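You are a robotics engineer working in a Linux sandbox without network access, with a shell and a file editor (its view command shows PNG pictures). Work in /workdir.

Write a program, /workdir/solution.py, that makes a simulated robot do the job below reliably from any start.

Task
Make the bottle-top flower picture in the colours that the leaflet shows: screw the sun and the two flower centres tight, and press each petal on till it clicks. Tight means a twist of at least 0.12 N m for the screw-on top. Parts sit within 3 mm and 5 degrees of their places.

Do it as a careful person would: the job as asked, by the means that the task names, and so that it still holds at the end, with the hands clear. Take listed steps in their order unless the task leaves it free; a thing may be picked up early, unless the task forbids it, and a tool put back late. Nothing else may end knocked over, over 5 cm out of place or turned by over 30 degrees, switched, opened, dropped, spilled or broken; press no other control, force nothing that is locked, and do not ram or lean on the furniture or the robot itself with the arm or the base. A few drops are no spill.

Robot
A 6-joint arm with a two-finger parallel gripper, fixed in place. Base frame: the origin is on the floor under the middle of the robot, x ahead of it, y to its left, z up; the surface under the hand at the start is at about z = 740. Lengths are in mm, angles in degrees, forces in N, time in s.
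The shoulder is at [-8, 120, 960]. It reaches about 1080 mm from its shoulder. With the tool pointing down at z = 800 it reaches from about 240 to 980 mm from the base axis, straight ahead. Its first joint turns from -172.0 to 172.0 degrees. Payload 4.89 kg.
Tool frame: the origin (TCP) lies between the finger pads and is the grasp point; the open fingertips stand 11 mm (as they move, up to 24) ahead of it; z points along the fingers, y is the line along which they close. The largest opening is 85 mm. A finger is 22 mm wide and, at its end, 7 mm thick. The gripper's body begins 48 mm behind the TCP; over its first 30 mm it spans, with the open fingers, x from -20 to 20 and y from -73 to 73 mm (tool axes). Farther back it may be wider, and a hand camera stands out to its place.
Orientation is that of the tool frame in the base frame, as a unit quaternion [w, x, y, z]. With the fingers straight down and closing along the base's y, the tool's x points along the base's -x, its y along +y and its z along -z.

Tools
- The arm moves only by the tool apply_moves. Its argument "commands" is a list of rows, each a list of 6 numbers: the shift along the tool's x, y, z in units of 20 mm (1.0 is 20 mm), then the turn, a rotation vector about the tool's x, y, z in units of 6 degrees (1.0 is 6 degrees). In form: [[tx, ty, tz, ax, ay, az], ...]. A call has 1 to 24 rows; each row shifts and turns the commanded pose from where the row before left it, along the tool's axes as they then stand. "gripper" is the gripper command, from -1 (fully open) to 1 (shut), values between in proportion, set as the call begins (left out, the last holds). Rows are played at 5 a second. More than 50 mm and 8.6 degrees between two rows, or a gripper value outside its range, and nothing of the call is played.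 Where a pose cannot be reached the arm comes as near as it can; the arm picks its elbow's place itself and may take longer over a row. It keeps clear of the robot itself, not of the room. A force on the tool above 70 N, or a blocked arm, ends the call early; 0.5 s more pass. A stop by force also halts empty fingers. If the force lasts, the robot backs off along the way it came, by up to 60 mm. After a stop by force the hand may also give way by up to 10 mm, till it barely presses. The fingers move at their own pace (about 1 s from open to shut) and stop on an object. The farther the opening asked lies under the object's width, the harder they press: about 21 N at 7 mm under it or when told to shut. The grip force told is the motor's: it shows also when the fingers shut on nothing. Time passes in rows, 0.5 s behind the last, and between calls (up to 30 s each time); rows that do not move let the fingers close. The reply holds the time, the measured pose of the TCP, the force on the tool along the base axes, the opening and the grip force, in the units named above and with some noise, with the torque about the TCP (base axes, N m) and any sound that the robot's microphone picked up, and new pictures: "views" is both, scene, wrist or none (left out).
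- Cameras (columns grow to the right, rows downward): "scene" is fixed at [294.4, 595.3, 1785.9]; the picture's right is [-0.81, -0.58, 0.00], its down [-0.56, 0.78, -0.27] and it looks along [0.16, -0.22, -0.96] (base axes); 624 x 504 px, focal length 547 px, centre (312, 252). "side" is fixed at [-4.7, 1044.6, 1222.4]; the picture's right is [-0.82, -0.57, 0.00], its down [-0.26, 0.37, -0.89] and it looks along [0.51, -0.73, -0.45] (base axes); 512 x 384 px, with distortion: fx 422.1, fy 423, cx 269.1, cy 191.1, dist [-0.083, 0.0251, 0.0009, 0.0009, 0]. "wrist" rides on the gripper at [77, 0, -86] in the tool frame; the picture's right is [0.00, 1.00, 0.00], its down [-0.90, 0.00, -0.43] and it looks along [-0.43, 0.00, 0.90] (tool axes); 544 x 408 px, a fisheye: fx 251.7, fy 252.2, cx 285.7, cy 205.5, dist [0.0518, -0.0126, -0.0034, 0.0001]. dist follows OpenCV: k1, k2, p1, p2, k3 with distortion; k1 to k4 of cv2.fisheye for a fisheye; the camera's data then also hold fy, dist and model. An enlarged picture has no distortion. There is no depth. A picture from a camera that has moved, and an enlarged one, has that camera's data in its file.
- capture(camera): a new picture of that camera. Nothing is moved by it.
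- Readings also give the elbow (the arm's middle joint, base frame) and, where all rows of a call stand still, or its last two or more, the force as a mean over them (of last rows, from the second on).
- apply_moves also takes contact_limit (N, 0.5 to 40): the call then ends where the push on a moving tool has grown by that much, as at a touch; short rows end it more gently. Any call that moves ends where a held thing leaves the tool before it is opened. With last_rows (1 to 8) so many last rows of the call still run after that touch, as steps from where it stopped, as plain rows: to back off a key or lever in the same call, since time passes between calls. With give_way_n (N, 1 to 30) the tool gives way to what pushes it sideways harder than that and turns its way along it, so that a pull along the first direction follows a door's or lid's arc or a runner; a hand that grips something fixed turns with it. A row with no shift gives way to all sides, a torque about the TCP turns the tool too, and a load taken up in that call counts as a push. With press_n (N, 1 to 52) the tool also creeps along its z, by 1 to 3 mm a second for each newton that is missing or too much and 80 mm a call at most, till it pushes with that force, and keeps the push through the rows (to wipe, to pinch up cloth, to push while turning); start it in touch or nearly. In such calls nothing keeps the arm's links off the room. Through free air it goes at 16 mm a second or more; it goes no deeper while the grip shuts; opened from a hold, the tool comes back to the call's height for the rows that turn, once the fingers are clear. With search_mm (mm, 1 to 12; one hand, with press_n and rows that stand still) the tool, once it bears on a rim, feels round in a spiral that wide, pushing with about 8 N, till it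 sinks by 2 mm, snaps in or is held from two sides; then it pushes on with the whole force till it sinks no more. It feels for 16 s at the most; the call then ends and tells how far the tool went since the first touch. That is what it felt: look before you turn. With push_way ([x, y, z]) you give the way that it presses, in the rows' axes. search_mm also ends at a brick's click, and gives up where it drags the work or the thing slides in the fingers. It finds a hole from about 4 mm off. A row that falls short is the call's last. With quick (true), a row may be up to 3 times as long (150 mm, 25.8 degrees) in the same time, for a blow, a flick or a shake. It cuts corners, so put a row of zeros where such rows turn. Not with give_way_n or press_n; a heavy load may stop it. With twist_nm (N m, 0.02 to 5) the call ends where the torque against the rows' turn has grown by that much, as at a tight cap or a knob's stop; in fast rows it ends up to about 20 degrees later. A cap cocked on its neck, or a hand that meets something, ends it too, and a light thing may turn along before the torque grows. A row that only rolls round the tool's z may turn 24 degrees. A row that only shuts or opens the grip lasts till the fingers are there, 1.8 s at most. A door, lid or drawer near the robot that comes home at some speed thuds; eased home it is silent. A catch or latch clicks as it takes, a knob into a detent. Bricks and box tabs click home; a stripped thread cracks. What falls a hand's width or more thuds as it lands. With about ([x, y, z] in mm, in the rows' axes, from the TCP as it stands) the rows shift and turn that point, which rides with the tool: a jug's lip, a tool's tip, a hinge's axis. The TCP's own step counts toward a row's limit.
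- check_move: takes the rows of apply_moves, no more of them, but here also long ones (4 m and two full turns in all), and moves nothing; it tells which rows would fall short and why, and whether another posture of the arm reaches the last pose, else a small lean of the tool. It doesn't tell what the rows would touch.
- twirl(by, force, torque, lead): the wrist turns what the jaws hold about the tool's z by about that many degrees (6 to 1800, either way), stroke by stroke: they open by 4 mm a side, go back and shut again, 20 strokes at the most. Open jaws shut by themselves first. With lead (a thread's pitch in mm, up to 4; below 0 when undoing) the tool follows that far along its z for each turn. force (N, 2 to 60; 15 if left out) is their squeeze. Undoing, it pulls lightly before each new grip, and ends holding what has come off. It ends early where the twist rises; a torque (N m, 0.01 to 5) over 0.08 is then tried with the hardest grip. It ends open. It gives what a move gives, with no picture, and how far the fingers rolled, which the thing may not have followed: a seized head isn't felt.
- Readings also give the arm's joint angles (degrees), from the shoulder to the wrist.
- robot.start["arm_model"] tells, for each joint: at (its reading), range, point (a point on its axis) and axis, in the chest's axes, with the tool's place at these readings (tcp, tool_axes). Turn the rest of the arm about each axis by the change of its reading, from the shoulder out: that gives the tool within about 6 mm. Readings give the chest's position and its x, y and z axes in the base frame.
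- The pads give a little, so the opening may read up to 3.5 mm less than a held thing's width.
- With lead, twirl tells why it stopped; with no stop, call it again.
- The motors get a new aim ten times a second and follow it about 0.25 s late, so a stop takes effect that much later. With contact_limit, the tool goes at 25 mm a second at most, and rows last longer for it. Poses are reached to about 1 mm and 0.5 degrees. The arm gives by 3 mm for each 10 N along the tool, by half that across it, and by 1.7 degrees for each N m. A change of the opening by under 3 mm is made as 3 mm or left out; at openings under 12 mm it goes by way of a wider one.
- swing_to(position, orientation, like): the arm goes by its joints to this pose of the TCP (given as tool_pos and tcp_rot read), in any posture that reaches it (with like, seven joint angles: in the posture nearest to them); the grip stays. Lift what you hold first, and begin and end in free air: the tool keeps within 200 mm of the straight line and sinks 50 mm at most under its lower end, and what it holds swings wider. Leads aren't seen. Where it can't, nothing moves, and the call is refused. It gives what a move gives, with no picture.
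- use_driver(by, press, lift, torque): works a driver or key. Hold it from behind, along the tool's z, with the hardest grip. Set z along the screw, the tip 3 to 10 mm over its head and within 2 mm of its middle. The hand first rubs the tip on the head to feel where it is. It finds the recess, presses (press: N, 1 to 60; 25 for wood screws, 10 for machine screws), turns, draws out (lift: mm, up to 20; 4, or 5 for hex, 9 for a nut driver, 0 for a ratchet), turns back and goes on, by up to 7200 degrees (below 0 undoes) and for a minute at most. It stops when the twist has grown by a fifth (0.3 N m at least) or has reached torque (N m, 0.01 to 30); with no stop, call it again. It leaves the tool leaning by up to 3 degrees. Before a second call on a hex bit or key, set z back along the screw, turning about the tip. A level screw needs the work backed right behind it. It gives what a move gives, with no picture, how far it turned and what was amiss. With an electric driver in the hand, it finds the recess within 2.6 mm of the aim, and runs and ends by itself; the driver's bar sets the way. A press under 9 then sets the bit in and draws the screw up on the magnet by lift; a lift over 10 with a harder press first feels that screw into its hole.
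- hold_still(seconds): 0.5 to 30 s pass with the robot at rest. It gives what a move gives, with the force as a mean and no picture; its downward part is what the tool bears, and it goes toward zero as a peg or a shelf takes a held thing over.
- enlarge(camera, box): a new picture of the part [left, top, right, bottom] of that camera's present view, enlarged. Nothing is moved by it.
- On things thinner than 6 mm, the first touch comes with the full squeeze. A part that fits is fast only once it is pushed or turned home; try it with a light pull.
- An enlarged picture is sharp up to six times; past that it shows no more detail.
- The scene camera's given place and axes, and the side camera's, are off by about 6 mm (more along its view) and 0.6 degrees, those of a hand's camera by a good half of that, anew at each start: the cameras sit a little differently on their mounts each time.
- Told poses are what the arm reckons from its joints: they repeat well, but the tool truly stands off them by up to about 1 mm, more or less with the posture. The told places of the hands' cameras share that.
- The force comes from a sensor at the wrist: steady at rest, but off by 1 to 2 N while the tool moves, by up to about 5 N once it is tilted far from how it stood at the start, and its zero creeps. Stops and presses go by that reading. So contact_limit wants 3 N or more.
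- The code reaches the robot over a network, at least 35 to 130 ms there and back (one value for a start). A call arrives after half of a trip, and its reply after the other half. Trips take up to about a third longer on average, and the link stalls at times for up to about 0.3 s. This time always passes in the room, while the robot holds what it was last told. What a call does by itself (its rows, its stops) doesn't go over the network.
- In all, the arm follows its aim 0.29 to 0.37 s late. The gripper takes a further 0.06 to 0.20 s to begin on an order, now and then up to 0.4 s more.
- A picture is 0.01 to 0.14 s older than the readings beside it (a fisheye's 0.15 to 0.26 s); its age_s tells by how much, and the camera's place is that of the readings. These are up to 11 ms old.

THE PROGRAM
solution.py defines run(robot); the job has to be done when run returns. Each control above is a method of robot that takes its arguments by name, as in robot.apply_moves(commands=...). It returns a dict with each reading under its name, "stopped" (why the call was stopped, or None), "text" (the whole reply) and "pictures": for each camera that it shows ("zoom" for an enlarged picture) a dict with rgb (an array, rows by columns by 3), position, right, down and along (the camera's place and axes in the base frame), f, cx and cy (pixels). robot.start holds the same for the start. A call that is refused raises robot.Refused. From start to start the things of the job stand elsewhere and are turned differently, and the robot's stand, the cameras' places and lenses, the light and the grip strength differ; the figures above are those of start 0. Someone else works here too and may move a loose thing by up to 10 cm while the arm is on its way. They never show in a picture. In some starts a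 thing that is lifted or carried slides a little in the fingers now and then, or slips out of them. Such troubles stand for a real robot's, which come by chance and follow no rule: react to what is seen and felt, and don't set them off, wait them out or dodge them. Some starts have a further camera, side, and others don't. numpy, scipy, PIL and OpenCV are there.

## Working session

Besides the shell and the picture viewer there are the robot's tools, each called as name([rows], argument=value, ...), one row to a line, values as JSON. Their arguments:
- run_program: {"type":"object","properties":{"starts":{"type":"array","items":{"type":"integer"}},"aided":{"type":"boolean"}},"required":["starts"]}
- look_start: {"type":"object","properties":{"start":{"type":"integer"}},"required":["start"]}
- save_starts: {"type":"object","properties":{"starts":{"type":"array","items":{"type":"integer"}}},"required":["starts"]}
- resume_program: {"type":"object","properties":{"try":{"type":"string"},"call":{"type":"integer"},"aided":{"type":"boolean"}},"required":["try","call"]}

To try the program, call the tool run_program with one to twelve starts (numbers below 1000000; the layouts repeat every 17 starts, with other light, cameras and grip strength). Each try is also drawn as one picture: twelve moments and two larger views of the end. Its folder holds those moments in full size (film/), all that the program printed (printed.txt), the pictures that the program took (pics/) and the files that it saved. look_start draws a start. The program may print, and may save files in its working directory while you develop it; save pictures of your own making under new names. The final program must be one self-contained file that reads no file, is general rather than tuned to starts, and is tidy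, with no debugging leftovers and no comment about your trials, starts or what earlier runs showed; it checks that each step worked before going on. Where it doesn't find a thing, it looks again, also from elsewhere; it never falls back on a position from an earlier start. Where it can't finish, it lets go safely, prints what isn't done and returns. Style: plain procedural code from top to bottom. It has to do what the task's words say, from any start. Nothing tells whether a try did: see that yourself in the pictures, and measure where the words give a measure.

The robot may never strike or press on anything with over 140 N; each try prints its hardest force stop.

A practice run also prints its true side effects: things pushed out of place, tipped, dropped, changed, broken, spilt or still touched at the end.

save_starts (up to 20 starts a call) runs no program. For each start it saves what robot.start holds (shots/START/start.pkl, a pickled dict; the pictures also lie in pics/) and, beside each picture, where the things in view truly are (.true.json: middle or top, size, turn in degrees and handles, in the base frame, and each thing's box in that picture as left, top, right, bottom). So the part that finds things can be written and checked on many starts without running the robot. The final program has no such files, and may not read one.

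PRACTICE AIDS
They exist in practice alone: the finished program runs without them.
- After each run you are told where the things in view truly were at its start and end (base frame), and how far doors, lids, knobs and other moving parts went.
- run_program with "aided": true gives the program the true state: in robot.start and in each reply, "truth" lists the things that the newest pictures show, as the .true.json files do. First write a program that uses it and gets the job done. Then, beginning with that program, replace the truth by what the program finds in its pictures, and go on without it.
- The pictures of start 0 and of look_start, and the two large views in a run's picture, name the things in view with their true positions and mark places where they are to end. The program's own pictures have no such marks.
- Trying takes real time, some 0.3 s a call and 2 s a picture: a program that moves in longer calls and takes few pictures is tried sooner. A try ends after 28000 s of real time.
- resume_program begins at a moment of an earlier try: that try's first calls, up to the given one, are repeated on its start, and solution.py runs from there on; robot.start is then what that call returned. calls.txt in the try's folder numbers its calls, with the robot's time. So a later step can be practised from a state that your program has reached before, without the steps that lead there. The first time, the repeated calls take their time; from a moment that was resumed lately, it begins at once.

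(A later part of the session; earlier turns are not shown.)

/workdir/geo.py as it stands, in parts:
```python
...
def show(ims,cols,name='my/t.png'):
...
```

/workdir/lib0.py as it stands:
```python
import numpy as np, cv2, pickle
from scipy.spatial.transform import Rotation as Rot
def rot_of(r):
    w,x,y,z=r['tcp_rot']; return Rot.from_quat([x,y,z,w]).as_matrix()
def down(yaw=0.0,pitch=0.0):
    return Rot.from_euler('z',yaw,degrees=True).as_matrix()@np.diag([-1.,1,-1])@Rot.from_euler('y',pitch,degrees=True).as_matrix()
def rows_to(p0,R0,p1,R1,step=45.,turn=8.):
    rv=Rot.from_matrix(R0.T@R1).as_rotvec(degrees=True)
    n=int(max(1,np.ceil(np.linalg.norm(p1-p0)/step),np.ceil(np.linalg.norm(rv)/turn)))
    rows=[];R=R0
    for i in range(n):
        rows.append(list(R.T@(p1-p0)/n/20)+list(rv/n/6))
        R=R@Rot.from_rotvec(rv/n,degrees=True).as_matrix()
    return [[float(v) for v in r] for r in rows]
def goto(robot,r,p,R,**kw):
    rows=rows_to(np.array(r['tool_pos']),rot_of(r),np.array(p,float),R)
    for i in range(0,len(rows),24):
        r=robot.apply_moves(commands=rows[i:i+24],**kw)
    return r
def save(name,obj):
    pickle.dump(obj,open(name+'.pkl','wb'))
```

View /workdir/my/t.png

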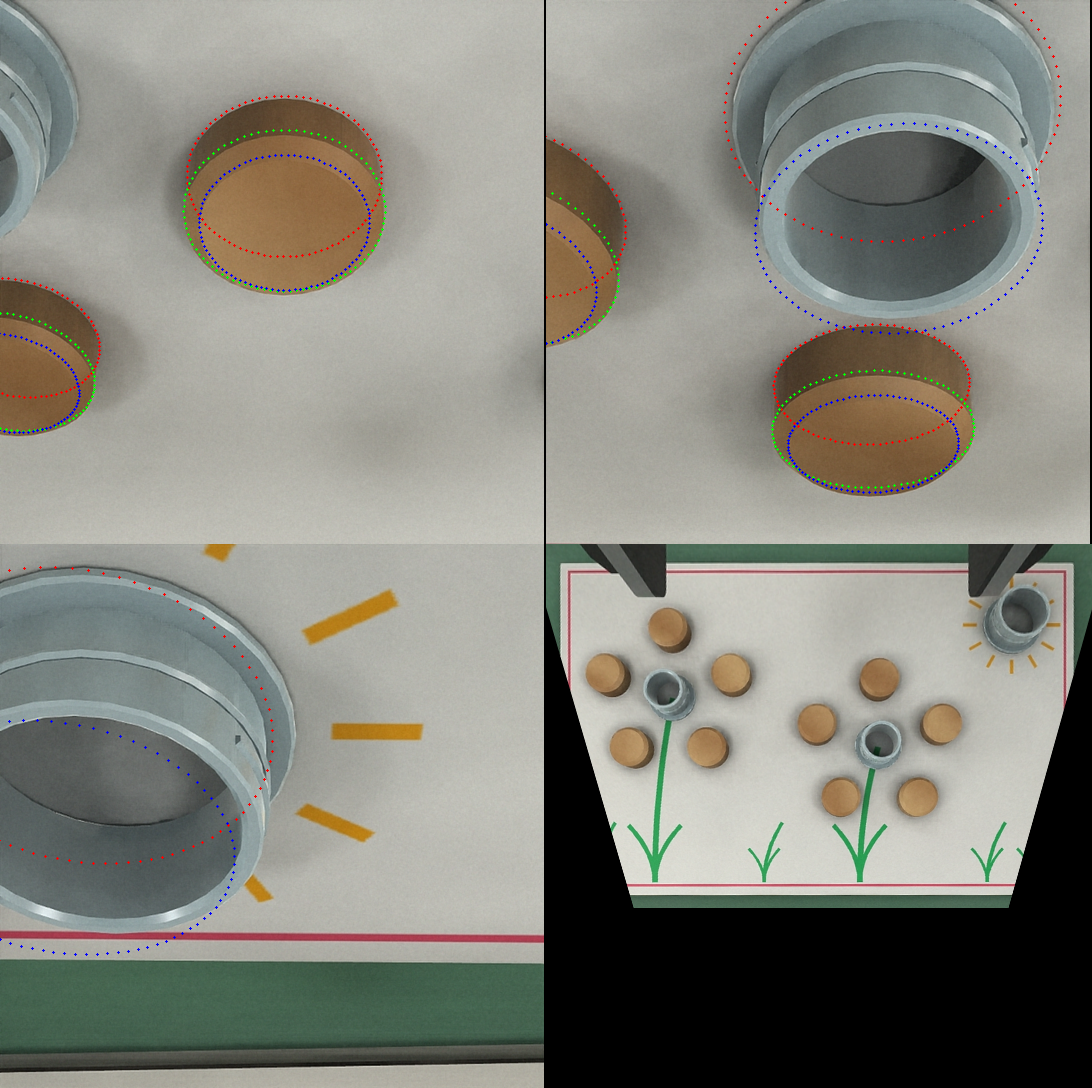

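```bash
cd /workdir; cat lib0.py > solution.py; cat >> solution.py <<'EOF'
def brief(r):
    t=[l for l in r['text'].split('\n') if not l.startswith(('chest','elbow','joint angles','joints allow'))]
    return ' | '.join(t)
Z=[[0]*6]
def g_of(w): return float(np.clip(1-2*w/85,-1,1))
def run(robot):
    r=robot.start
    r=goto(robot,r,[400,350,800],down(0)); r=robot.apply_moves(commands=Z); print(brief(r))
    for i in range(6):
        r=goto(robot,r,[400,350,800],down(0)); print('corr',brief(r))
    for i in range(4):
        r=robot.apply_moves(commands=[[0.01,0,0,0,0,0],[0]*6]); print('0.2',brief(r))
    for w in (85,60,44,36,30,0):
        r=goto(robot,r,[400,350,772],down(0),gripper=g_of(w)); r=robot.apply_moves(commands=Z*3)
        r=robot.apply_moves(commands=[[0,0,0.1,0,0,0]]*14,contact_limit=4); print('touch',w,brief(r))
        r=robot.apply_moves(commands=Z*2); print('   ',brief(r))
        r=goto(robot,r,[400,350,775],down(0))
    r=goto(robot,r,[426,464,800],down(0),gripper=g_of(46))
    r=robot.apply_moves(commands=Z*2,views='wrist'); 
    r=goto(robot,r,[426,464,769],down(0)); 
    r=robot.apply_moves(commands=Z*2,gripper=1); print('grip',brief(r))
    r=goto(robot,r,[426,464,830],down(0)); print(brief(r))
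    r=goto(robot,r,[618.2,446.4,830],down(0)); print(brief(r))
    r=goto(robot,r,[618.2,446.4,812],down(0)); 
    r=robot.apply_moves(commands=Z*2,views='wrist'); print(brief(r))
    robot.enlarge(camera='wrist',box=[215,170,355,310])
    r=robot.apply_moves(commands=[[0,0,0.05,0,0,0]]*24,contact_limit=4); print('touch',brief(r))
    r=robot.apply_moves(commands=Z*2); print('   ',brief(r))
    robot.enlarge(camera='wrist',box=[215,170,355,310])
    for i in range(3):
        r=robot.twirl(by=720,force=15,torque=0.2,lead=3); print('twirl',brief(r))
        robot.enlarge(camera='wrist',box=[215,170,355,310])
EOF
```

```text
(no output)
```

run_program(starts=[0])

```text
start 0: the program ran to its end; ended at 143 s after 60 calls; force stops 0; side effects: none; picture: runs/004_start0/film.png
truly, at the start (base frame, mm): screw-on top middle [426.0, 464.0, 747.0], turned -129.0 degrees; screw-on top middle [679.0, 110.0, 747.0], turned -82.0 degrees; screw-on top middle [601.0, -73.0, 747.0], turned -69.0 degrees; press-on top middle [706.0, 591.0, 746.0], turned -96.0 degrees; press-on top middle [533.0, 126.0, 746.0], turned 108.0 degrees; press-on top middle [654.0, 637.0, 746.0], turned -175.0 degrees; press-on top middle [393.0, 550.0, 746.0], turned -69.0 degrees; press-on top middle [625.0, 78.0, 746.0], turned -167.0 degrees; press-on top middle [759.0, 636.0, 746.0], turned 19.0 degrees; press-on top middle [407.0, 184.0, 746.0], turned 14.0 degrees; press-on top middle [475.0, 63.0, 746.0], turned -1.0 degrees; press-on top middle [329.0, 681.0, 746.0], turned -138.0 degrees; press-on top middle [405.0, 661.0, 746.0], turned 83.0 degrees; picture board middle [598.0, 350.0, 757.0], turned -90.0 degrees
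truly, at the end (base frame, mm): screw-on top middle [618.0, 446.0, 770.0], turned 53.0 degrees; screw-on top middle [679.0, 110.0, 747.0], turned -82.0 degrees; screw-on top middle [601.0, -73.0, 747.0], turned -69.0 degrees; press-on top middle [706.0, 591.0, 746.0], turned -96.0 degrees; press-on top middle [533.0, 126.0, 746.0], turned 108.0 degrees; press-on top middle [654.0, 637.0, 746.0], turned -175.0 degrees; press-on top middle [393.0, 550.0, 746.0], turned -69.0 degrees; press-on top middle [625.0, 78.0, 746.0], turned -167.0 degrees; press-on top middle [759.0, 636.0, 746.0], turned 19.0 degrees; press-on top middle [407.0, 184.0, 746.0], turned 14.0 degrees; press-on top middle [475.0, 63.0, 746.0], turned -1.0 degrees; press-on top middle [329.0, 681.0, 746.0], turned -138.0 degrees; press-on top middle [405.0, 661.0, 746.0], turned 83.0 degrees; picture board middle [598.0, 351.0, 757.0], turned -90.0 degrees; flower picture leaflet middle [849.0, 368.0, 873.0], turned -87.0 degrees; spindle gear middle [528.0, 760.0, 769.0], turned -90.0 degrees
s: [400.0, 349.9, 764.4] | tcp_rot: [-0.003, -0.002, 1.0, 0.0] | force: [0.2, 0.3, 0.2] | mean force: [0.31, 0.11, 0.3] | torque: [-0.04, 0.03, 0.02] | grip_width: 0.0 | grasp_force: 15.0
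grip time_s: 58.7 | tool_pos: [426.4, 464.5, 769.3] | tcp_rot: [0.001, 0.002, 1.0, 0.002] | force: [0.1, 0.5, 0.9] | mean force: [-0.02, 0.03, 0.69] | torque: [-0.04, 0.02, 0.01] | grip_width: 29.7 | grasp_force: 21.1
time_s: 59.8 | tool_pos: [425.9, 463.9, 830.4] | tcp_rot: [0.001, -0.002, 1.0, 0.001] | force: [0.3, 0.4, -0.6] | torque: [-0.06, 0.05, -0.02] | grip_width: 29.7 | grasp_force: 21.4
time_s: 61.5 | tool_pos: [618.3, 445.8, 828.7] | tcp_rot: [0.0, 0.001, 1.0, -0.003] | force: [0.7, 0.1, -0.1] | torque: [-0.03, 0.09, -0.01] | grip_width: 29.7 | grasp_force: 20.9
time_s: 63.5 | tool_pos: [618.0, 446.6, 812.3] | tcp_rot: [-0.002, 0.002, 1.0, 0.0] | force: [0.3, -0.1, 0.2] | mean force: [0.28, -0.18, 0.33] | torque: [0.01, 0.05, 0.01] | grip_width: 29.7 | grasp_force: 20.9
touch time_s: 67.8 | tool_pos: [617.6, 446.5, 795.9] | tcp_rot: [-0.003, 0.002, 1.0, -0.001] | force: [-1.3, 0.4, 0.7] | torque: [-0.07, 0.01, 0.04] | grip_width: 29.7 | grasp_force: 21.1 | stopped in row 18: the force on the tool changed by as much as was asked; the commanded pose now lies on the row's line, as far along as the tool got
    time_s: 68.9 | tool_pos: [617.6, 446.5, 795.9] | tcp_rot: [-0.003, 0.002, 1.0, 0.0] | force: [-1.5, 0.7, 0.4] | mean force: [-1.31, 0.36, 0.44] | torque: [-0.1, 0.02, 0.03] | grip_width: 29.7 | grasp_force: 20.9
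twirl time_s: 117.3 | tool_pos: [617.2, 446.5, 791.2] | tcp_rot: [-0.004, -0.463, 0.886, 0.001] | force: [0.1, -0.1, -0.1] | mean force: [0.15, -0.1, -0.1] | torque: [0.02, 0.04, -0.01] | grip_width: 45.2 | grasp_force: 0.1 | fingers rolled: 529.0 | strokes: 6 | stopped: the twist at the wrist rose to the torque asked for
twirl time_s: 129.9 | tool_pos: [617.1, 446.5, 791.3] | tcp_rot: [-0.004, -0.434, 0.901, 0.001] | force: [0.1, 0.3, 0.2] | mean force: [-0.11, 0.29, 0.13] | torque: [-0.03, 0.03, 0.0] | grip_width: 45.2 | grasp_force: 0.1 | fingers rolled: 1.0 | strokes: 2 | stopped: the twist at the wrist rose to the torque asked for
twirl time_s: 142.5 | tool_pos: [617.0, 446.5, 791.4] | tcp_rot: [-0.003, -0.41, 0.912, 0.0] | force: [-0.1, -0.1, 0.0] | mean force: [-0.06, -0.13, 0.09] | torque: [0.02, -0.01, 0.0] | grip_width: 45.2 | grasp_force: 0.1 | fingers rolled: 1.0 | strokes: 2 | stopped: the twist at the wrist rose to the torque asked for
```

```bash
cd /workdir; head -28 runs/004_start0/printed.txt | cut -c1-330; python3 -c "
from geo import *
import glob
fs=sorted(glob.glob('runs/004_start0/pics/*.png'))[3:]
show([cv2.imread(f)[...,::-1] for f in fs[:6]],3)
"
```

```text
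time_s: 2.6 | tool_pos: [400.6, 349.9, 800.2] | tcp_rot: [0.0, -0.001, 1.0, 0.001] | force: [0.4, 0.1, 0.3] | mean force: [0.14, 0.28, 0.31] | torque: [-0.02, 0.06, 0.01] | grip_width: 85.1 | grasp_force: 0.0
corr time_s: 3.5 | tool_pos: [399.2, 350.0, 800.2] | tcp_rot: [0.0, -0.001, 1.0, 0.001] | force: [0.0, 0.3, 0.4] | torque: [-0.05, 0.01, 0.01] | grip_width: 85.1 | grasp_force: 0.1
corr time_s: 4.4 | tool_pos: [400.5, 349.8, 798.9] | tcp_rot: [0.0, -0.001, 1.0, 0.001] | force: [-0.4, 0.2, -0.1] | torque: [-0.04, -0.05, 0.01] | grip_width: 85.1 | grasp_force: 0.0
corr time_s: 5.3 | tool_pos: [399.9, 350.5, 800.2] | tcp_rot: [0.003, 0.004, 1.0, -0.003] | force: [0.0, 0.2, 0.3] | torque: [-0.03, 0.01, 0.0] | grip_width: 85.1 | grasp_force: 0.2
corr time_s: 6.2 | tool_pos: [400.6, 349.9, 800.4] | tcp_rot: [-0.003, -0.001, 1.0, -0.002] | force: [0.5, 0.2, 0.0] | torque: [-0.02, 0.07, 0.01] | grip_width: 85.1 | grasp_force: 0.0
corr time_s: 7.1 | tool_pos: [399.2, 350.1, 800.5] | tcp_rot: [0.0, -0.001, 1.0, 0.001] | force: [0.8, 0.0, 0.2] | torque: [0.03, 0.11, 0.0] | grip_width: 85.1 | grasp_force: 0.1
corr time_s: 8.1 | tool_pos: [400.6, 349.8, 799.3] | tcp_rot: [0.0, -0.001, 1.0, 0.001] | force: [0.4, 0.3, 0.2] | torque: [-0.03, 0.06, 0.01] | grip_width: 85.1 | grasp_force: 0.0
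0.2 time_s: 9.2 | tool_pos: [400.5, 349.8, 799.4] | tcp_rot: [0.0, -0.001, 1.0, 0.001] | force: [0.4, 0.1, -0.2] | torque: [-0.01, 0.05, 0.0] | grip_width: 85.1 | grasp_force: 0.1
0.2 time_s: 10.3 | tool_pos: [400.5, 349.8, 799.4] | tcp_rot: [0.0, -0.001, 1.0, 0.001] | force: [0.3, 0.3, 0.1] | torque: [-0.04, 0.05, 0.01] | grip_width: 85.1 | grasp_force: 0.1
0.2 time_s: 11.4 | tool_pos: [400.5, 349.8, 799.4] | tcp_rot: [0.0, -0.001, 1.0, 0.001] | force: [0.1, 0.4, 0.0] | torque: [-0.05, 0.01, 0.01] | grip_width: 85.1 | grasp_force: 0.1
0.2 time_s: 12.5 | tool_pos: [399.0, 350.0, 799.6] | tcp_rot: [0.0, -0.001, 1.0, 0.001] | force: [0.6, 0.0, 0.2] | torque: [0.01, 0.07, 0.01] | grip_width: 85.1 | grasp_force: 0.0
touch 85 time_s: 17.8 | tool_pos: [400.7, 349.7, 751.4] | tcp_rot: [0.0, -0.001, 1.0, 0.001] | force: [-0.2, 0.6, 0.9] | torque: [-0.09, -0.01, 0.01] | grip_width: 85.1 | grasp_force: 0.1 | stopped in row 13: the force on the tool changed by as much as was asked; the commanded pose now lies on the row's line, as far along as the
    time_s: 18.9 | tool_pos: [400.8, 349.7, 751.4] | tcp_rot: [0.0, -0.001, 1.0, 0.001] | force: [-0.2, 0.3, 0.5] | mean force: [-0.19, 0.48, 0.73] | torque: [-0.06, -0.01, 0.01] | grip_width: 85.1 | grasp_force: 0.0
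touch 60 time_s: 25.0 | tool_pos: [399.9, 350.1, 759.4] | tcp_rot: [-0.003, -0.001, 1.0, -0.001] | force: [0.3, -0.1, 0.9] | torque: [0.01, 0.03, 0.02] | grip_width: 60.4 | grasp_force: 0.1 | stopped in row 8: the force on the tool changed by as much as was asked; the commanded pose now lies on the row's line, as far along as th
    time_s: 26.1 | tool_pos: [399.9, 350.2, 759.4] | tcp_rot: [-0.003, -0.001, 1.0, -0.002] | force: [0.1, -0.1, 0.6] | mean force: [0.09, -0.07, 0.69] | torque: [0.01, 0.02, 0.01] | grip_width: 60.4 | grasp_force: 0.0
touch 44 time_s: 31.8 | tool_pos: [400.1, 349.9, 762.4] | tcp_rot: [0.0, 0.003, 1.0, 0.002] | force: [-0.1, 0.5, 1.1] | torque: [-0.09, -0.03, 0.01] | grip_width: 44.6 | grasp_force: 0.2 | stopped in row 7: the force on the tool changed by as much as was asked; the commanded pose now lies on the row's line, as far along as the t
    time_s: 32.9 | tool_pos: [400.1, 349.9, 762.5] | tcp_rot: [0.0, 0.003, 1.0, 0.003] | force: [0.1, 0.2, 0.8] | mean force: [0.32, 0.11, 0.76] | torque: [-0.05, 0.02, 0.0] | grip_width: 44.6 | grasp_force: 0.0
touch 36 time_s: 38.5 | tool_pos: [400.3, 349.9, 763.6] | tcp_rot: [-0.001, -0.001, 1.0, -0.003] | force: [0.1, -0.2, 0.7] | torque: [0.02, 0.02, 0.01] | grip_width: 36.3 | grasp_force: 0.1 | stopped in row 6: the force on the tool changed by as much as was asked; the commanded pose now lies on the row's line, as far along as th
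    time_s: 39.6 | tool_pos: [400.2, 350.0, 763.6] | tcp_rot: [-0.001, -0.001, 1.0, -0.003] | force: [-0.2, -0.3, 0.3] | mean force: [0.07, -0.19, 0.46] | torque: [0.04, -0.05, 0.01] | grip_width: 36.3 | grasp_force: 0.0
touch 30 time_s: 45.2 | tool_pos: [400.5, 350.2, 764.0] | tcp_rot: [0.0, -0.001, 1.0, 0.002] | force: [-0.3, 0.3, 1.4] | torque: [-0.04, -0.04, 0.02] | grip_width: 30.4 | grasp_force: 0.1 | stopped in row 6: the force on the tool changed by as much as was asked; the commanded pose now lies on the row's line, as far along as the 
    time_s: 46.3 | tool_pos: [400.5, 350.2, 764.0] | tcp_rot: [0.0, -0.001, 1.0, 0.003] | force: [-0.1, 0.3, 0.8] | mean force: [-0.06, 0.3, 0.7] | torque: [-0.06, -0.01, 0.03] | grip_width: 30.4 | grasp_force: 0.1
touch 0 time_s: 51.8 | tool_pos: [400.0, 349.9, 764.4] | tcp_rot: [-0.003, -0.002, 1.0, 0.0] | force: [0.3, 0.0, 0.4] | torque: [0.0, 0.05, 0.01] | grip_width: 0.0 | grasp_force: 14.9 | stopped in row 6: the force on the tool changed by as much as was asked; the commanded pose now lies on the row's line, as far along as the tool
    time_s: 52.9 | tool_pos: [400.0, 349.9, 764.4] | tcp_rot: [-0.003, -0.002, 1.0, 0.0] | force: [0.2, 0.3, 0.2] | mean force: [0.31, 0.11, 0.3] | torque: [-0.04, 0.03, 0.02] | grip_width: 0.0 | grasp_force: 15.0
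grip time_s: 58.7 | tool_pos: [426.4, 464.5, 769.3] | tcp_rot: [0.001, 0.002, 1.0, 0.002] | force: [0.1, 0.5, 0.9] | mean force: [-0.02, 0.03, 0.69] | torque: [-0.04, 0.02, 0.01] | grip_width: 29.7 | grasp_force: 21.1
time_s: 59.8 | tool_pos: [425.9, 463.9, 830.4] | tcp_rot: [0.001, -0.002, 1.0, 0.001] | force: [0.3, 0.4, -0.6] | torque: [-0.06, 0.05, -0.02] | grip_width: 29.7 | grasp_force: 21.4
time_s: 61.5 | tool_pos: [618.3, 445.8, 828.7] | tcp_rot: [0.0, 0.001, 1.0, -0.003] | force: [0.7, 0.1, -0.1] | torque: [-0.03, 0.09, -0.01] | grip_width: 29.7 | grasp_force: 20.9
time_s: 63.5 | tool_pos: [618.0, 446.6, 812.3] | tcp_rot: [-0.002, 0.002, 1.0, 0.0] | force: [0.3, -0.1, 0.2] | mean force: [0.28, -0.18, 0.33] | torque: [0.01, 0.05, 0.01] | grip_width: 29.7 | grasp_force: 20.9
touch time_s: 67.8 | tool_pos: [617.6, 446.5, 795.9] | tcp_rot: [-0.003, 0.002, 1.0, -0.001] | force: [-1.3, 0.4, 0.7] | torque: [-0.07, 0.01, 0.04] | grip_width: 29.7 | grasp_force: 21.1 | stopped in row 18: the force on the tool changed by as much as was asked; the commanded pose now lies on the row's line, as far along as the
```

View /workdir/my/t.png

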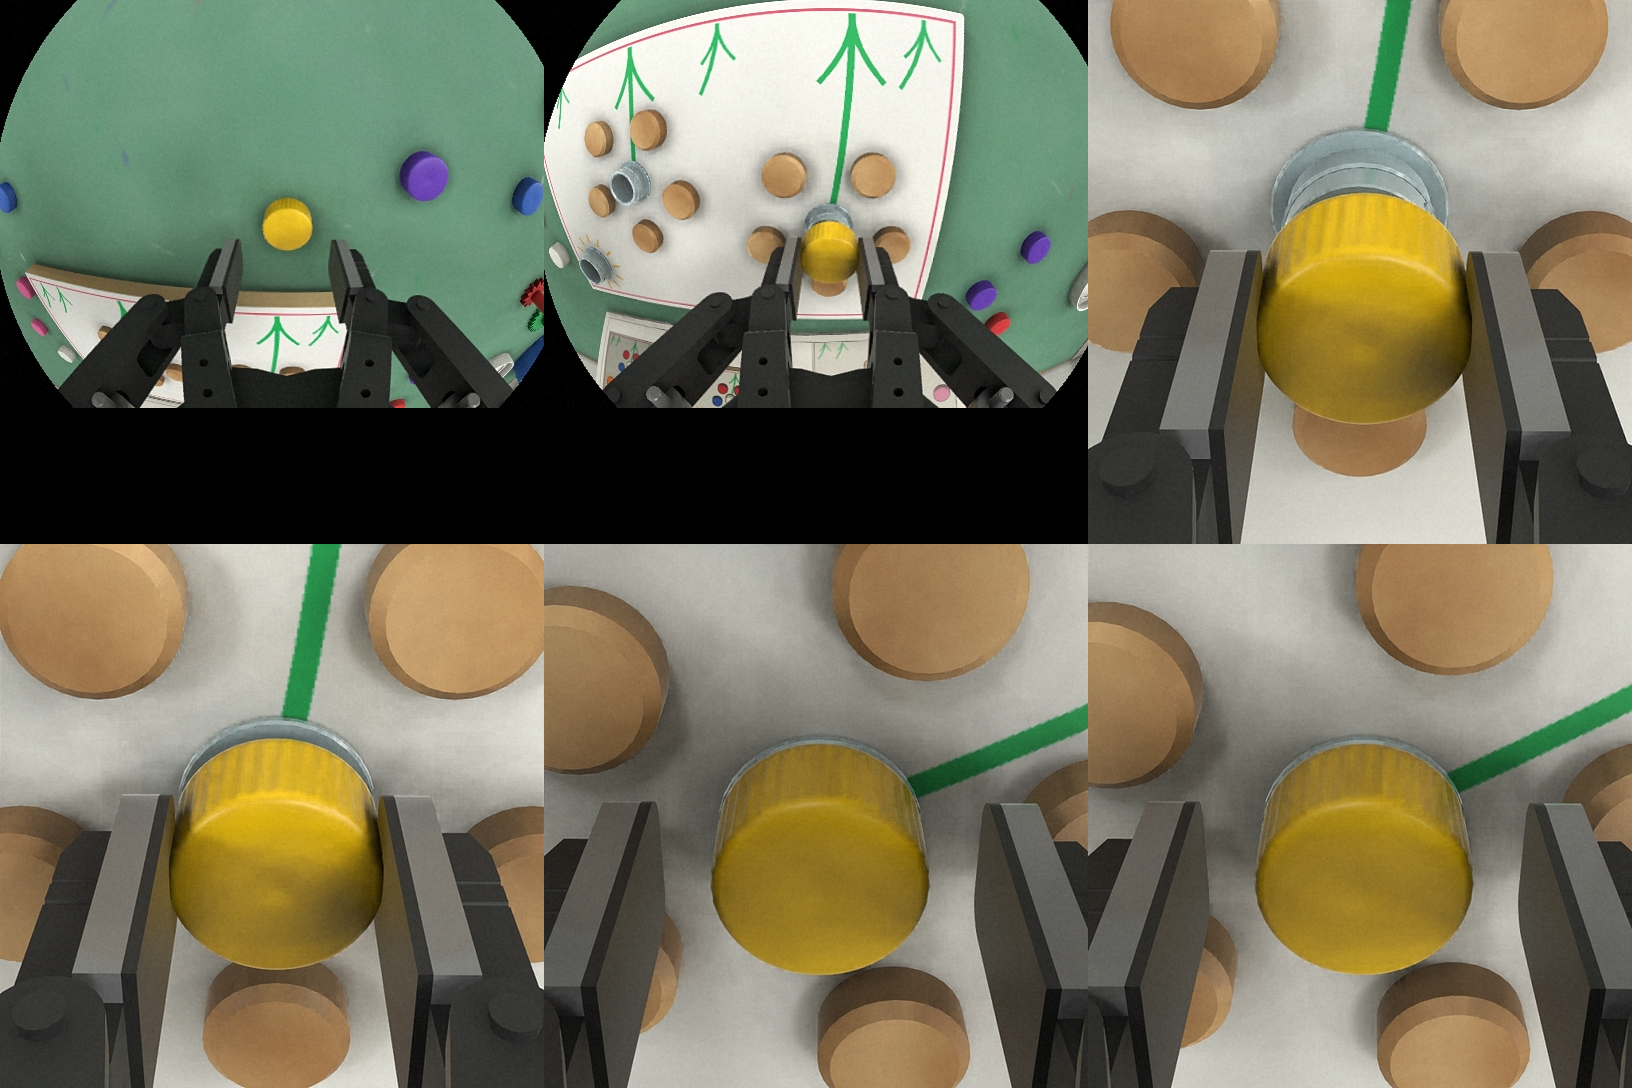

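```bash
cd /workdir; cat > lib1.py <<'EOF'
import numpy as np, cv2, pickle
from scipy.spatial.transform import Rotation as Rot
Z=[[0]*6]
S={}
def g_of(w): return float(np.clip(1-2*w/85,-1,1))
def rot_of(r):
    w,x,y,z=r['tcp_rot']; return Rot.from_quat([x,y,z,w]).as_matrix()
def down(yaw=0.0,pitch=0.0):
    return Rot.from_euler('z',yaw,degrees=True).as_matrix()@np.diag([-1.,1,-1])@Rot.from_euler('y',pitch,degrees=True).as_matrix()
def rows_to(p0,R0,p1,R1,step=45.,turn=8.):
    rv=Rot.from_matrix(R0.T@R1).as_rotvec(degrees=True)
    n=int(max(1,np.ceil(np.linalg.norm(p1-p0)/step),np.ceil(np.linalg.norm(rv)/turn)))
    rows=[];R=R0
    for i in range(n):
        rows.append(list(R.T@(p1-p0)/n/20)+list(rv/n/6))
        R=R@Rot.from_rotvec(rv/n,degrees=True).as_matrix()
    return [[float(v) for v in r] for r in rows]
def sync(r): S['p']=np.array(r['tool_pos']); S['R']=rot_of(r)
def goto(robot,p,R,step=45.,**kw):
    p=np.array(p,float)
    rows=rows_to(S['p'],S['R'],p,R,step)
    for i in range(0,len(rows),24):
        r=robot.apply_moves(commands=rows[i:i+24],**kw)
    S['p'],S['R']=p,R
    if r['stopped']: 
        if 'contact_limit' in kw: S['p'][2]=r['tool_pos'][2]
        else: sync(r)
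    return r
def brief(r):
    t=[l for l in r['text'].split('\n') if not l.startswith(('chest','elbow','joint angles','joints allow'))]
    return ' | '.join(t)
def save(name,obj):
    pickle.dump(obj,open(name+'.pkl','wb'))
EOF
cat lib1.py > solution.py; cat >> solution.py <<'EOF'
def run(robot):
    sync(robot.start)
    caps=[(393,550),(405,661),(407,184),(475,63),(533,126),(654,637)]
    offs=[(0,0),(1.5,0),(0,1.5),(2.5,0),(0,2.5),(3.5,0)]
    F=[(618.2,446.4),(586.2,311.3)]
    pegs=[(F[0],0),(F[0],72),(F[0],144),(F[1],0),(F[1],72),(F[1],144)]
    for c,o,(f,a) in zip(caps,offs,pegs):
        P=np.array(f)+42*np.array([np.cos(np.radians(a)),np.sin(np.radians(a))])+o
        R=down(0)
        r=goto(robot,[*c,820],R,gripper=g_of(46))
        r=goto(robot,[*c,766.5],R)
        r=robot.apply_moves(commands=Z*2,gripper=1); print('grip',brief(r))
        r=goto(robot,[*c,820],R)
        r=goto(robot,[*P,820],R)
        r=goto(robot,[*P,800],R)
        r=goto(robot,[*P,780],R,step=1,contact_limit=4); print('touch',o,brief(r))
        robot.enlarge(camera='wrist',box=[215,170,355,310])
        for i in range(14):
            r=robot.apply_moves(commands=[[0,0,0.06,0,0,0]]+Z*2); print('   ',brief(r))
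            if r['force'][2]>45 or r['stopped']: break
        robot.enlarge(camera='wrist',box=[215,170,355,310])
        r=robot.apply_moves(commands=[[0,0,-0.06*(i+1)+0.2,0,0,0]]+Z*2); print('back',brief(r))
        r=robot.apply_moves(commands=Z*2,gripper=g_of(38)); print('open',brief(r))
        sync(r)
        r=goto(robot,[*P,820],R)
EOF
```

```text
(no output)
```

run_program(starts=[0])

```text
start 0: the program ran to its end; ended at 211 s after 156 calls; force stops 0; side effects: none; picture: runs/005_start0/film.png
truly, at the start (base frame, mm): screw-on top middle [426.0, 464.0, 747.0], turned -129.0 degrees; screw-on top middle [679.0, 110.0, 747.0], turned -82.0 degrees; screw-on top middle [601.0, -73.0, 747.0], turned -69.0 degrees; press-on top middle [706.0, 591.0, 746.0], turned -96.0 degrees; press-on top middle [533.0, 126.0, 746.0], turned 108.0 degrees; press-on top middle [654.0, 637.0, 746.0], turned -175.0 degrees; press-on top middle [393.0, 550.0, 746.0], turned -69.0 degrees; press-on top middle [625.0, 78.0, 746.0], turned -167.0 degrees; press-on top middle [759.0, 636.0, 746.0], turned 19.0 degrees; press-on top middle [407.0, 184.0, 746.0], turned 14.0 degrees; press-on top middle [475.0, 63.0, 746.0], turned -1.0 degrees; press-on top middle [329.0, 681.0, 746.0], turned -138.0 degrees; press-on top middle [405.0, 661.0, 746.0], turned 83.0 degrees; picture board middle [598.0, 350.0, 757.0], turned -90.0 degrees
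truly, at the end (base frame, mm): screw-on top middle [426.0, 464.0, 747.0], turned -129.0 degrees; screw-on top middle [679.0, 110.0, 747.0], turned -82.0 degrees; screw-on top middle [601.0, -73.0, 747.0], turned -69.0 degrees; press-on top middle [706.0, 591.0, 746.0], turned -96.0 degrees; press-on top middle [601.0, 349.0, 766.0], turned 108.0 degrees; press-on top middle [554.0, 335.0, 766.0], turned -174.0 degrees; press-on top middle [661.0, 446.0, 767.0], turned -71.0 degrees; press-on top middle [625.0, 78.0, 746.0], turned -167.0 degrees; press-on top middle [759.0, 636.0, 746.0], turned 19.0 degrees; press-on top middle [585.0, 470.0, 766.0], turned 17.0 degrees; press-on top middle [630.0, 310.0, 766.0], turned -1.0 degrees; press-on top middle [329.0, 681.0, 746.0], turned -138.0 degrees; press-on top middle [632.0, 485.0, 766.0], turned 83.0 degrees; picture board middle [600.0, 350.0, 757.0], turned -90.0 degrees; flower picture leaflet middle [849.0, 368.0, 873.0], turned -87.0 degrees; spindle gear middle [528.0, 760.0, 769.0], turned -90.0 degrees
, -1.22, 15.08] | torque: [-0.1, 0.07, 0.0] | grip_width: 29.7 | grasp_force: 20.5
    time_s: 196.5 | tool_pos: [555.5, 336.4, 786.8] | tcp_rot: [0.003, 0.0, 1.0, 0.001] | force: [-3.7, -1.7, 17.5] | mean force: [-3.82, -1.49, 17.53] | torque: [-0.12, 0.11, 0.0] | grip_width: 29.7 | grasp_force: 21.2
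    time_s: 197.8 | tool_pos: [555.6, 336.3, 786.8] | tcp_rot: [0.004, 0.0, 1.0, 0.001] | force: [-4.0, -1.9, 19.7] | mean force: [-4.45, -1.77, 19.9] | torque: [-0.07, 0.18, 0.01] | grip_width: 29.7 | grasp_force: 20.8
    time_s: 199.1 | tool_pos: [555.9, 336.2, 784.9] | tcp_rot: [0.004, 0.001, 1.0, 0.001] | force: [-3.4, -1.9, 19.1] | mean force: [-3.67, -1.81, 19.27] | torque: [-0.07, 0.17, -0.02] | grip_width: 29.7 | grasp_force: 20.5
    time_s: 200.4 | tool_pos: [556.2, 336.4, 784.1] | tcp_rot: [0.003, 0.0, 1.0, 0.001] | force: [-4.1, -1.5, 20.5] | mean force: [-4.23, -1.81, 20.52] | torque: [-0.1, 0.19, 0.0] | grip_width: 29.7 | grasp_force: 20.9
    time_s: 201.7 | tool_pos: [556.2, 336.4, 784.0] | tcp_rot: [0.003, 0.0, 1.0, 0.002] | force: [-3.1, -0.3, 22.3] | mean force: [-3.05, -0.19, 22.07] | torque: [-0.06, 0.17, -0.01] | grip_width: 29.7 | grasp_force: 20.2
    time_s: 203.0 | tool_pos: [556.2, 336.4, 784.0] | tcp_rot: [0.003, 0.0, 1.0, 0.002] | force: [-3.7, -0.3, 24.4] | mean force: [-3.62, -0.46, 24.44] | torque: [-0.1, 0.17, 0.01] | grip_width: 29.7 | grasp_force: 20.9
    time_s: 204.3 | tool_pos: [556.2, 336.3, 784.0] | tcp_rot: [0.003, 0.0, 1.0, 0.002] | force: [-4.3, -0.4, 26.8] | mean force: [-4.17, -0.66, 26.77] | torque: [-0.11, 0.19, 0.01] | grip_width: 29.7 | grasp_force: 21.0
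    time_s: 205.6 | tool_pos: [556.3, 336.4, 784.0] | tcp_rot: [0.003, 0.0, 1.0, 0.002] | force: [-4.8, -0.6, 31.5] | mean force: [-5.1, -0.99, 31.31] | torque: [-0.18, 0.32, -0.01] | grip_width: 29.7 | grasp_force: 20.7
    time_s: 206.9 | tool_pos: [556.3, 336.4, 784.0] | tcp_rot: [0.003, 0.0, 1.0, 0.002] | force: [-5.5, -1.0, 34.2] | mean force: [-5.7, -1.29, 33.75] | torque: [-0.16, 0.34, -0.01] | grip_width: 29.7 | grasp_force: 21.0
back time_s: 208.3 | tool_pos: [556.1, 336.2, 784.1] | tcp_rot: [0.003, 0.0, 1.0, 0.002] | force: [1.4, 1.0, 3.7] | mean force: [1.04, 1.23, 4.37] | torque: [0.02, 0.01, 0.01] | grip_width: 29.7 | grasp_force: 21.0
open time_s: 209.8 | tool_pos: [555.4, 337.1, 783.2] | tcp_rot: [0.003, 0.0, 1.0, 0.001] | force: [0.0, 0.4, 1.5] | mean force: [0.21, 0.38, 1.95] | torque: [-0.02, 0.03, 0.0] | grip_width: 38.0 | grasp_force: 0.0
```

```bash
cd /workdir; sed -E 's/time_s: [0-9.]+ \| //; s/tcp_rot: [^|]*\| //; s/\| force: [^|]*\| mean/| mean/; s/torque: [^|]*\| //; s/stopped in row.*/STOP/; s/grip_width/w/; s/grasp_force/gf/;s/tool_pos: //' runs/005_start0/printed.txt | head -75; python3 -c "
from geo import *
import glob
fs=sorted(glob.glob('runs/005_start0/pics/*.png'))[3:]
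show([cv2.resize(cv2.imread(f)[...,::-1],(320,320)) for f in fs[0::2]+fs[1::2]],6)
"
```

```text
grip [393.4, 549.9, 766.3] | mean force: [0.1, 0.34, 0.63] | w: 29.7 | gf: 21.1
touch (0, 0) [660.7, 445.9, 787.7] | force: [-0.2, 0.3, 1.2] | w: 29.7 | gf: 21.3 | STOP
    [660.7, 445.9, 787.6] | mean force: [-0.1, 0.19, 2.99] | w: 29.7 | gf: 21.6
    [660.7, 445.9, 787.6] | mean force: [-0.56, -0.05, 5.08] | w: 29.7 | gf: 21.0
    [660.7, 446.0, 787.6] | mean force: [-1.59, -0.59, 8.91] | w: 29.7 | gf: 21.1
    [660.7, 446.1, 787.6] | mean force: [-2.25, -0.93, 10.92] | w: 29.7 | gf: 20.3
    [660.7, 446.1, 787.5] | mean force: [-2.8, -1.28, 12.97] | w: 29.7 | gf: 20.8
    [660.8, 446.1, 787.5] | mean force: [-3.37, -1.68, 15.03] | w: 29.7 | gf: 20.5
    [660.8, 446.2, 787.5] | mean force: [-3.92, -1.96, 17.09] | w: 29.7 | gf: 20.2
    [660.8, 446.2, 787.4] | mean force: [-4.51, -2.23, 18.93] | w: 29.7 | gf: 20.7
    [661.2, 446.3, 785.8] | mean force: [-4.5, -2.39, 19.07] | w: 29.7 | gf: 20.8
    [661.4, 446.3, 785.0] | mean force: [-4.77, -2.78, 19.3] | w: 29.7 | gf: 20.5
    [661.2, 446.0, 784.2] | mean force: [-3.22, -1.57, 20.06] | w: 29.7 | gf: 20.4
    [661.2, 446.0, 784.1] | mean force: [-3.66, -1.45, 21.81] | w: 29.7 | gf: 20.7
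    [661.2, 446.1, 784.1] | mean force: [-3.89, -1.51, 23.76] | w: 29.7 | gf: 20.8
    [661.2, 446.1, 784.1] | mean force: [-4.29, -1.77, 25.95] | w: 29.7 | gf: 20.9
back [660.9, 445.8, 784.3] | mean force: [0.19, 0.04, 3.38] | w: 29.7 | gf: 21.1
open [661.0, 445.8, 783.5] | mean force: [0.04, 0.03, 1.32] | w: 38.0 | gf: 0.1
grip [406.2, 661.3, 766.1] | mean force: [0.21, 0.04, 0.33] | w: 29.7 | gf: 21.2
touch (1.5, 0) [632.9, 486.0, 786.2] | force: [-0.2, 0.4, 0.7] | w: 29.7 | gf: 20.9 | STOP
    [632.9, 486.0, 786.2] | mean force: [-0.45, 0.24, 2.8] | w: 29.7 | gf: 21.0
    [633.0, 486.0, 786.2] | mean force: [-0.91, -0.01, 5.05] | w: 29.7 | gf: 20.5
    [633.1, 486.0, 786.2] | mean force: [-1.81, -0.53, 8.85] | w: 29.7 | gf: 21.0
    [633.1, 486.0, 786.2] | mean force: [0.09, 0.94, 10.41] | w: 29.7 | gf: 20.5
    [633.1, 486.0, 786.2] | mean force: [-0.31, 0.8, 12.52] | w: 29.7 | gf: 21.1
    [633.2, 486.1, 786.2] | mean force: [-3.43, -1.59, 15.14] | w: 29.7 | gf: 20.4
    [633.2, 486.0, 786.1] | mean force: [-1.15, 0.05, 16.55] | w: 29.7 | gf: 21.1
    [633.2, 486.0, 786.1] | mean force: [-1.66, -0.26, 18.58] | w: 29.7 | gf: 21.6
    [633.5, 485.9, 784.6] | mean force: [-1.56, -0.32, 19.97] | w: 29.7 | gf: 20.5
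    [633.5, 485.9, 784.3] | mean force: [-0.76, -2.15, 20.27] | w: 29.7 | gf: 20.4
    [633.4, 485.9, 784.1] | mean force: [-2.33, -0.97, 22.92] | w: 29.7 | gf: 20.5
    [633.5, 485.9, 784.1] | mean force: [-2.9, -1.31, 25.07] | w: 29.7 | gf: 20.4
    [633.4, 486.0, 784.0] | mean force: [-3.91, -1.97, 28.81] | w: 29.7 | gf: 20.9
    [633.4, 486.0, 784.0] | mean force: [-4.45, -2.31, 30.88] | w: 29.7 | gf: 21.3
back [633.3, 486.0, 784.1] | mean force: [1.92, 1.83, 5.62] | w: 29.7 | gf: 20.5
open [633.1, 486.3, 784.2] | mean force: [0.37, 1.68, 0.66] | w: 37.3 | gf: 0.0
grip [405.3, 184.6, 766.5] | mean force: [0.07, 0.09, 0.84] | w: 29.7 | gf: 20.2
touch (0, 1.5) [583.5, 472.8, 796.2] | force: [-0.2, -0.3, 0.1] | w: 29.7 | gf: 21.2 | STOP
    [583.4, 472.6, 795.8] | mean force: [-0.41, -0.59, 2.09] | w: 29.7 | gf: 20.9
    [583.6, 472.3, 795.3] | mean force: [-2.77, -2.86, 4.96] | w: 29.7 | gf: 21.0
    [583.7, 472.1, 794.9] | mean force: [-3.36, -3.27, 6.58] | w: 29.7 | gf: 20.7
    [583.7, 471.8, 794.5] | mean force: [-3.03, -4.34, 7.06] | w: 29.7 | gf: 21.0
    [583.1, 471.6, 790.7] | mean force: [-2.56, -5.19, 6.56] | w: 29.7 | gf: 20.8
    [583.1, 471.6, 788.9] | mean force: [-1.17, -2.98, 1.75] | w: 29.7 | gf: 20.4
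    [583.0, 471.4, 787.7] | mean force: [-0.85, -3.76, 1.79] | w: 29.7 | gf: 21.0
    [583.2, 471.4, 787.5] | mean force: [-4.15, -4.48, 4.45] | w: 29.7 | gf: 21.2
    [583.0, 471.4, 787.4] | mean force: [-1.86, -4.65, 5.93] | w: 29.7 | gf: 21.2
    [583.1, 471.3, 787.4] | mean force: [-3.36, -3.56, 7.98] | w: 29.7 | gf: 21.3
    [582.7, 471.6, 786.3] | mean force: [-3.47, -5.66, 10.39] | w: 29.7 | gf: 20.9
    [582.9, 471.5, 786.0] | mean force: [-6.27, -6.32, 12.56] | w: 29.7 | gf: 20.6
    [582.9, 471.5, 786.0] | mean force: [-3.58, -6.43, 14.54] | w: 29.7 | gf: 20.6
    [582.8, 471.6, 786.0] | mean force: [-4.11, -6.77, 16.66] | w: 29.7 | gf: 20.9
back [582.8, 471.6, 791.1] | mean force: [-0.44, -3.37, -1.02] | w: 29.7 | gf: 21.2
open [584.5, 472.7, 792.5] | mean force: [-0.16, -0.64, -0.14] | w: 38.9 | gf: 0.1
grip [473.2, 63.1, 766.5] | mean force: [-0.11, 0.05, 0.45] | w: 30.0 | gf: 21.4
touch (2.5, 0) [629.5, 311.3, 796.1] | force: [-0.3, 0.6, 0.9] | w: 30.0 | gf: 20.7 | STOP
    [629.6, 311.3, 796.1] | mean force: [-0.12, 0.15, 2.96] | w: 30.0 | gf: 20.9
    [629.7, 311.4, 796.1] | mean force: [-0.49, 0.04, 5.29] | w: 30.0 | gf: 20.6
    [630.0, 311.5, 794.8] | mean force: [0.73, 0.88, 7.04] | w: 30.0 | gf: 20.5
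    [629.0, 311.0, 793.3] | mean force: [-1.14, -0.05, 5.81] | w: 30.0 | gf: 20.7
    [628.0, 310.8, 790.1] | mean force: [-2.0, -0.45, 5.29] | w: 30.0 | gf: 20.4
    [627.8, 311.0, 789.4] | mean force: [-5.07, -0.1, 3.36] | w: 30.0 | gf: 21.2
    [627.7, 310.9, 788.8] | mean force: [-5.23, -0.12, 5.32] | w: 30.0 | gf: 20.6
    [627.8, 310.9, 788.5] | mean force: [-5.48, -0.18, 6.09] | w: 30.0 | gf: 20.7
    [628.0, 310.9, 788.0] | mean force: [-5.97, -0.34, 7.39] | w: 30.0 | gf: 20.7
    [628.2, 310.9, 787.6] | mean force: [-6.73, -0.59, 10.21] | w: 30.0 | gf: 20.6
    [628.2, 311.0, 787.5] | mean force: [-7.67, -0.92, 12.7] | w: 30.0 | gf: 21.0
    [628.2, 311.2, 787.2] | mean force: [-8.3, -1.11, 14.83] | w: 30.0 | gf: 21.0
    [627.3, 310.8, 786.1] | mean force: [-9.77, -1.23, 15.19] | w: 30.0 | gf: 20.7 | heard: snap
    [627.4, 310.8, 786.0] | mean force: [-9.13, -0.95, 16.79] | w: 30.0 | gf: 20.7
back [629.0, 310.7, 789.1] | mean force: [-0.69, 1.02, -7.87] | w: 30.0 | gf: 20.1
open [629.4, 310.6, 788.9] | mean force: [-0.11, -0.07, -1.69] | w: 38.0 | gf: 0.1
grip [532.7, 126.2, 769.6] | mean force: [-0.11, 0.23, 0.54] | w: 30.0 | gf: 21.0
touch (0, 2.5) [599.6, 354.6, 799.2] | force: [-0.5, 0.1, 0.8] | w: 30.0 | gf: 21.0 | STOP
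    [599.6, 354.6, 799.1] | mean force: [-0.64, 0.08, 3.09] | w: 30.0 | gf: 20.4
```

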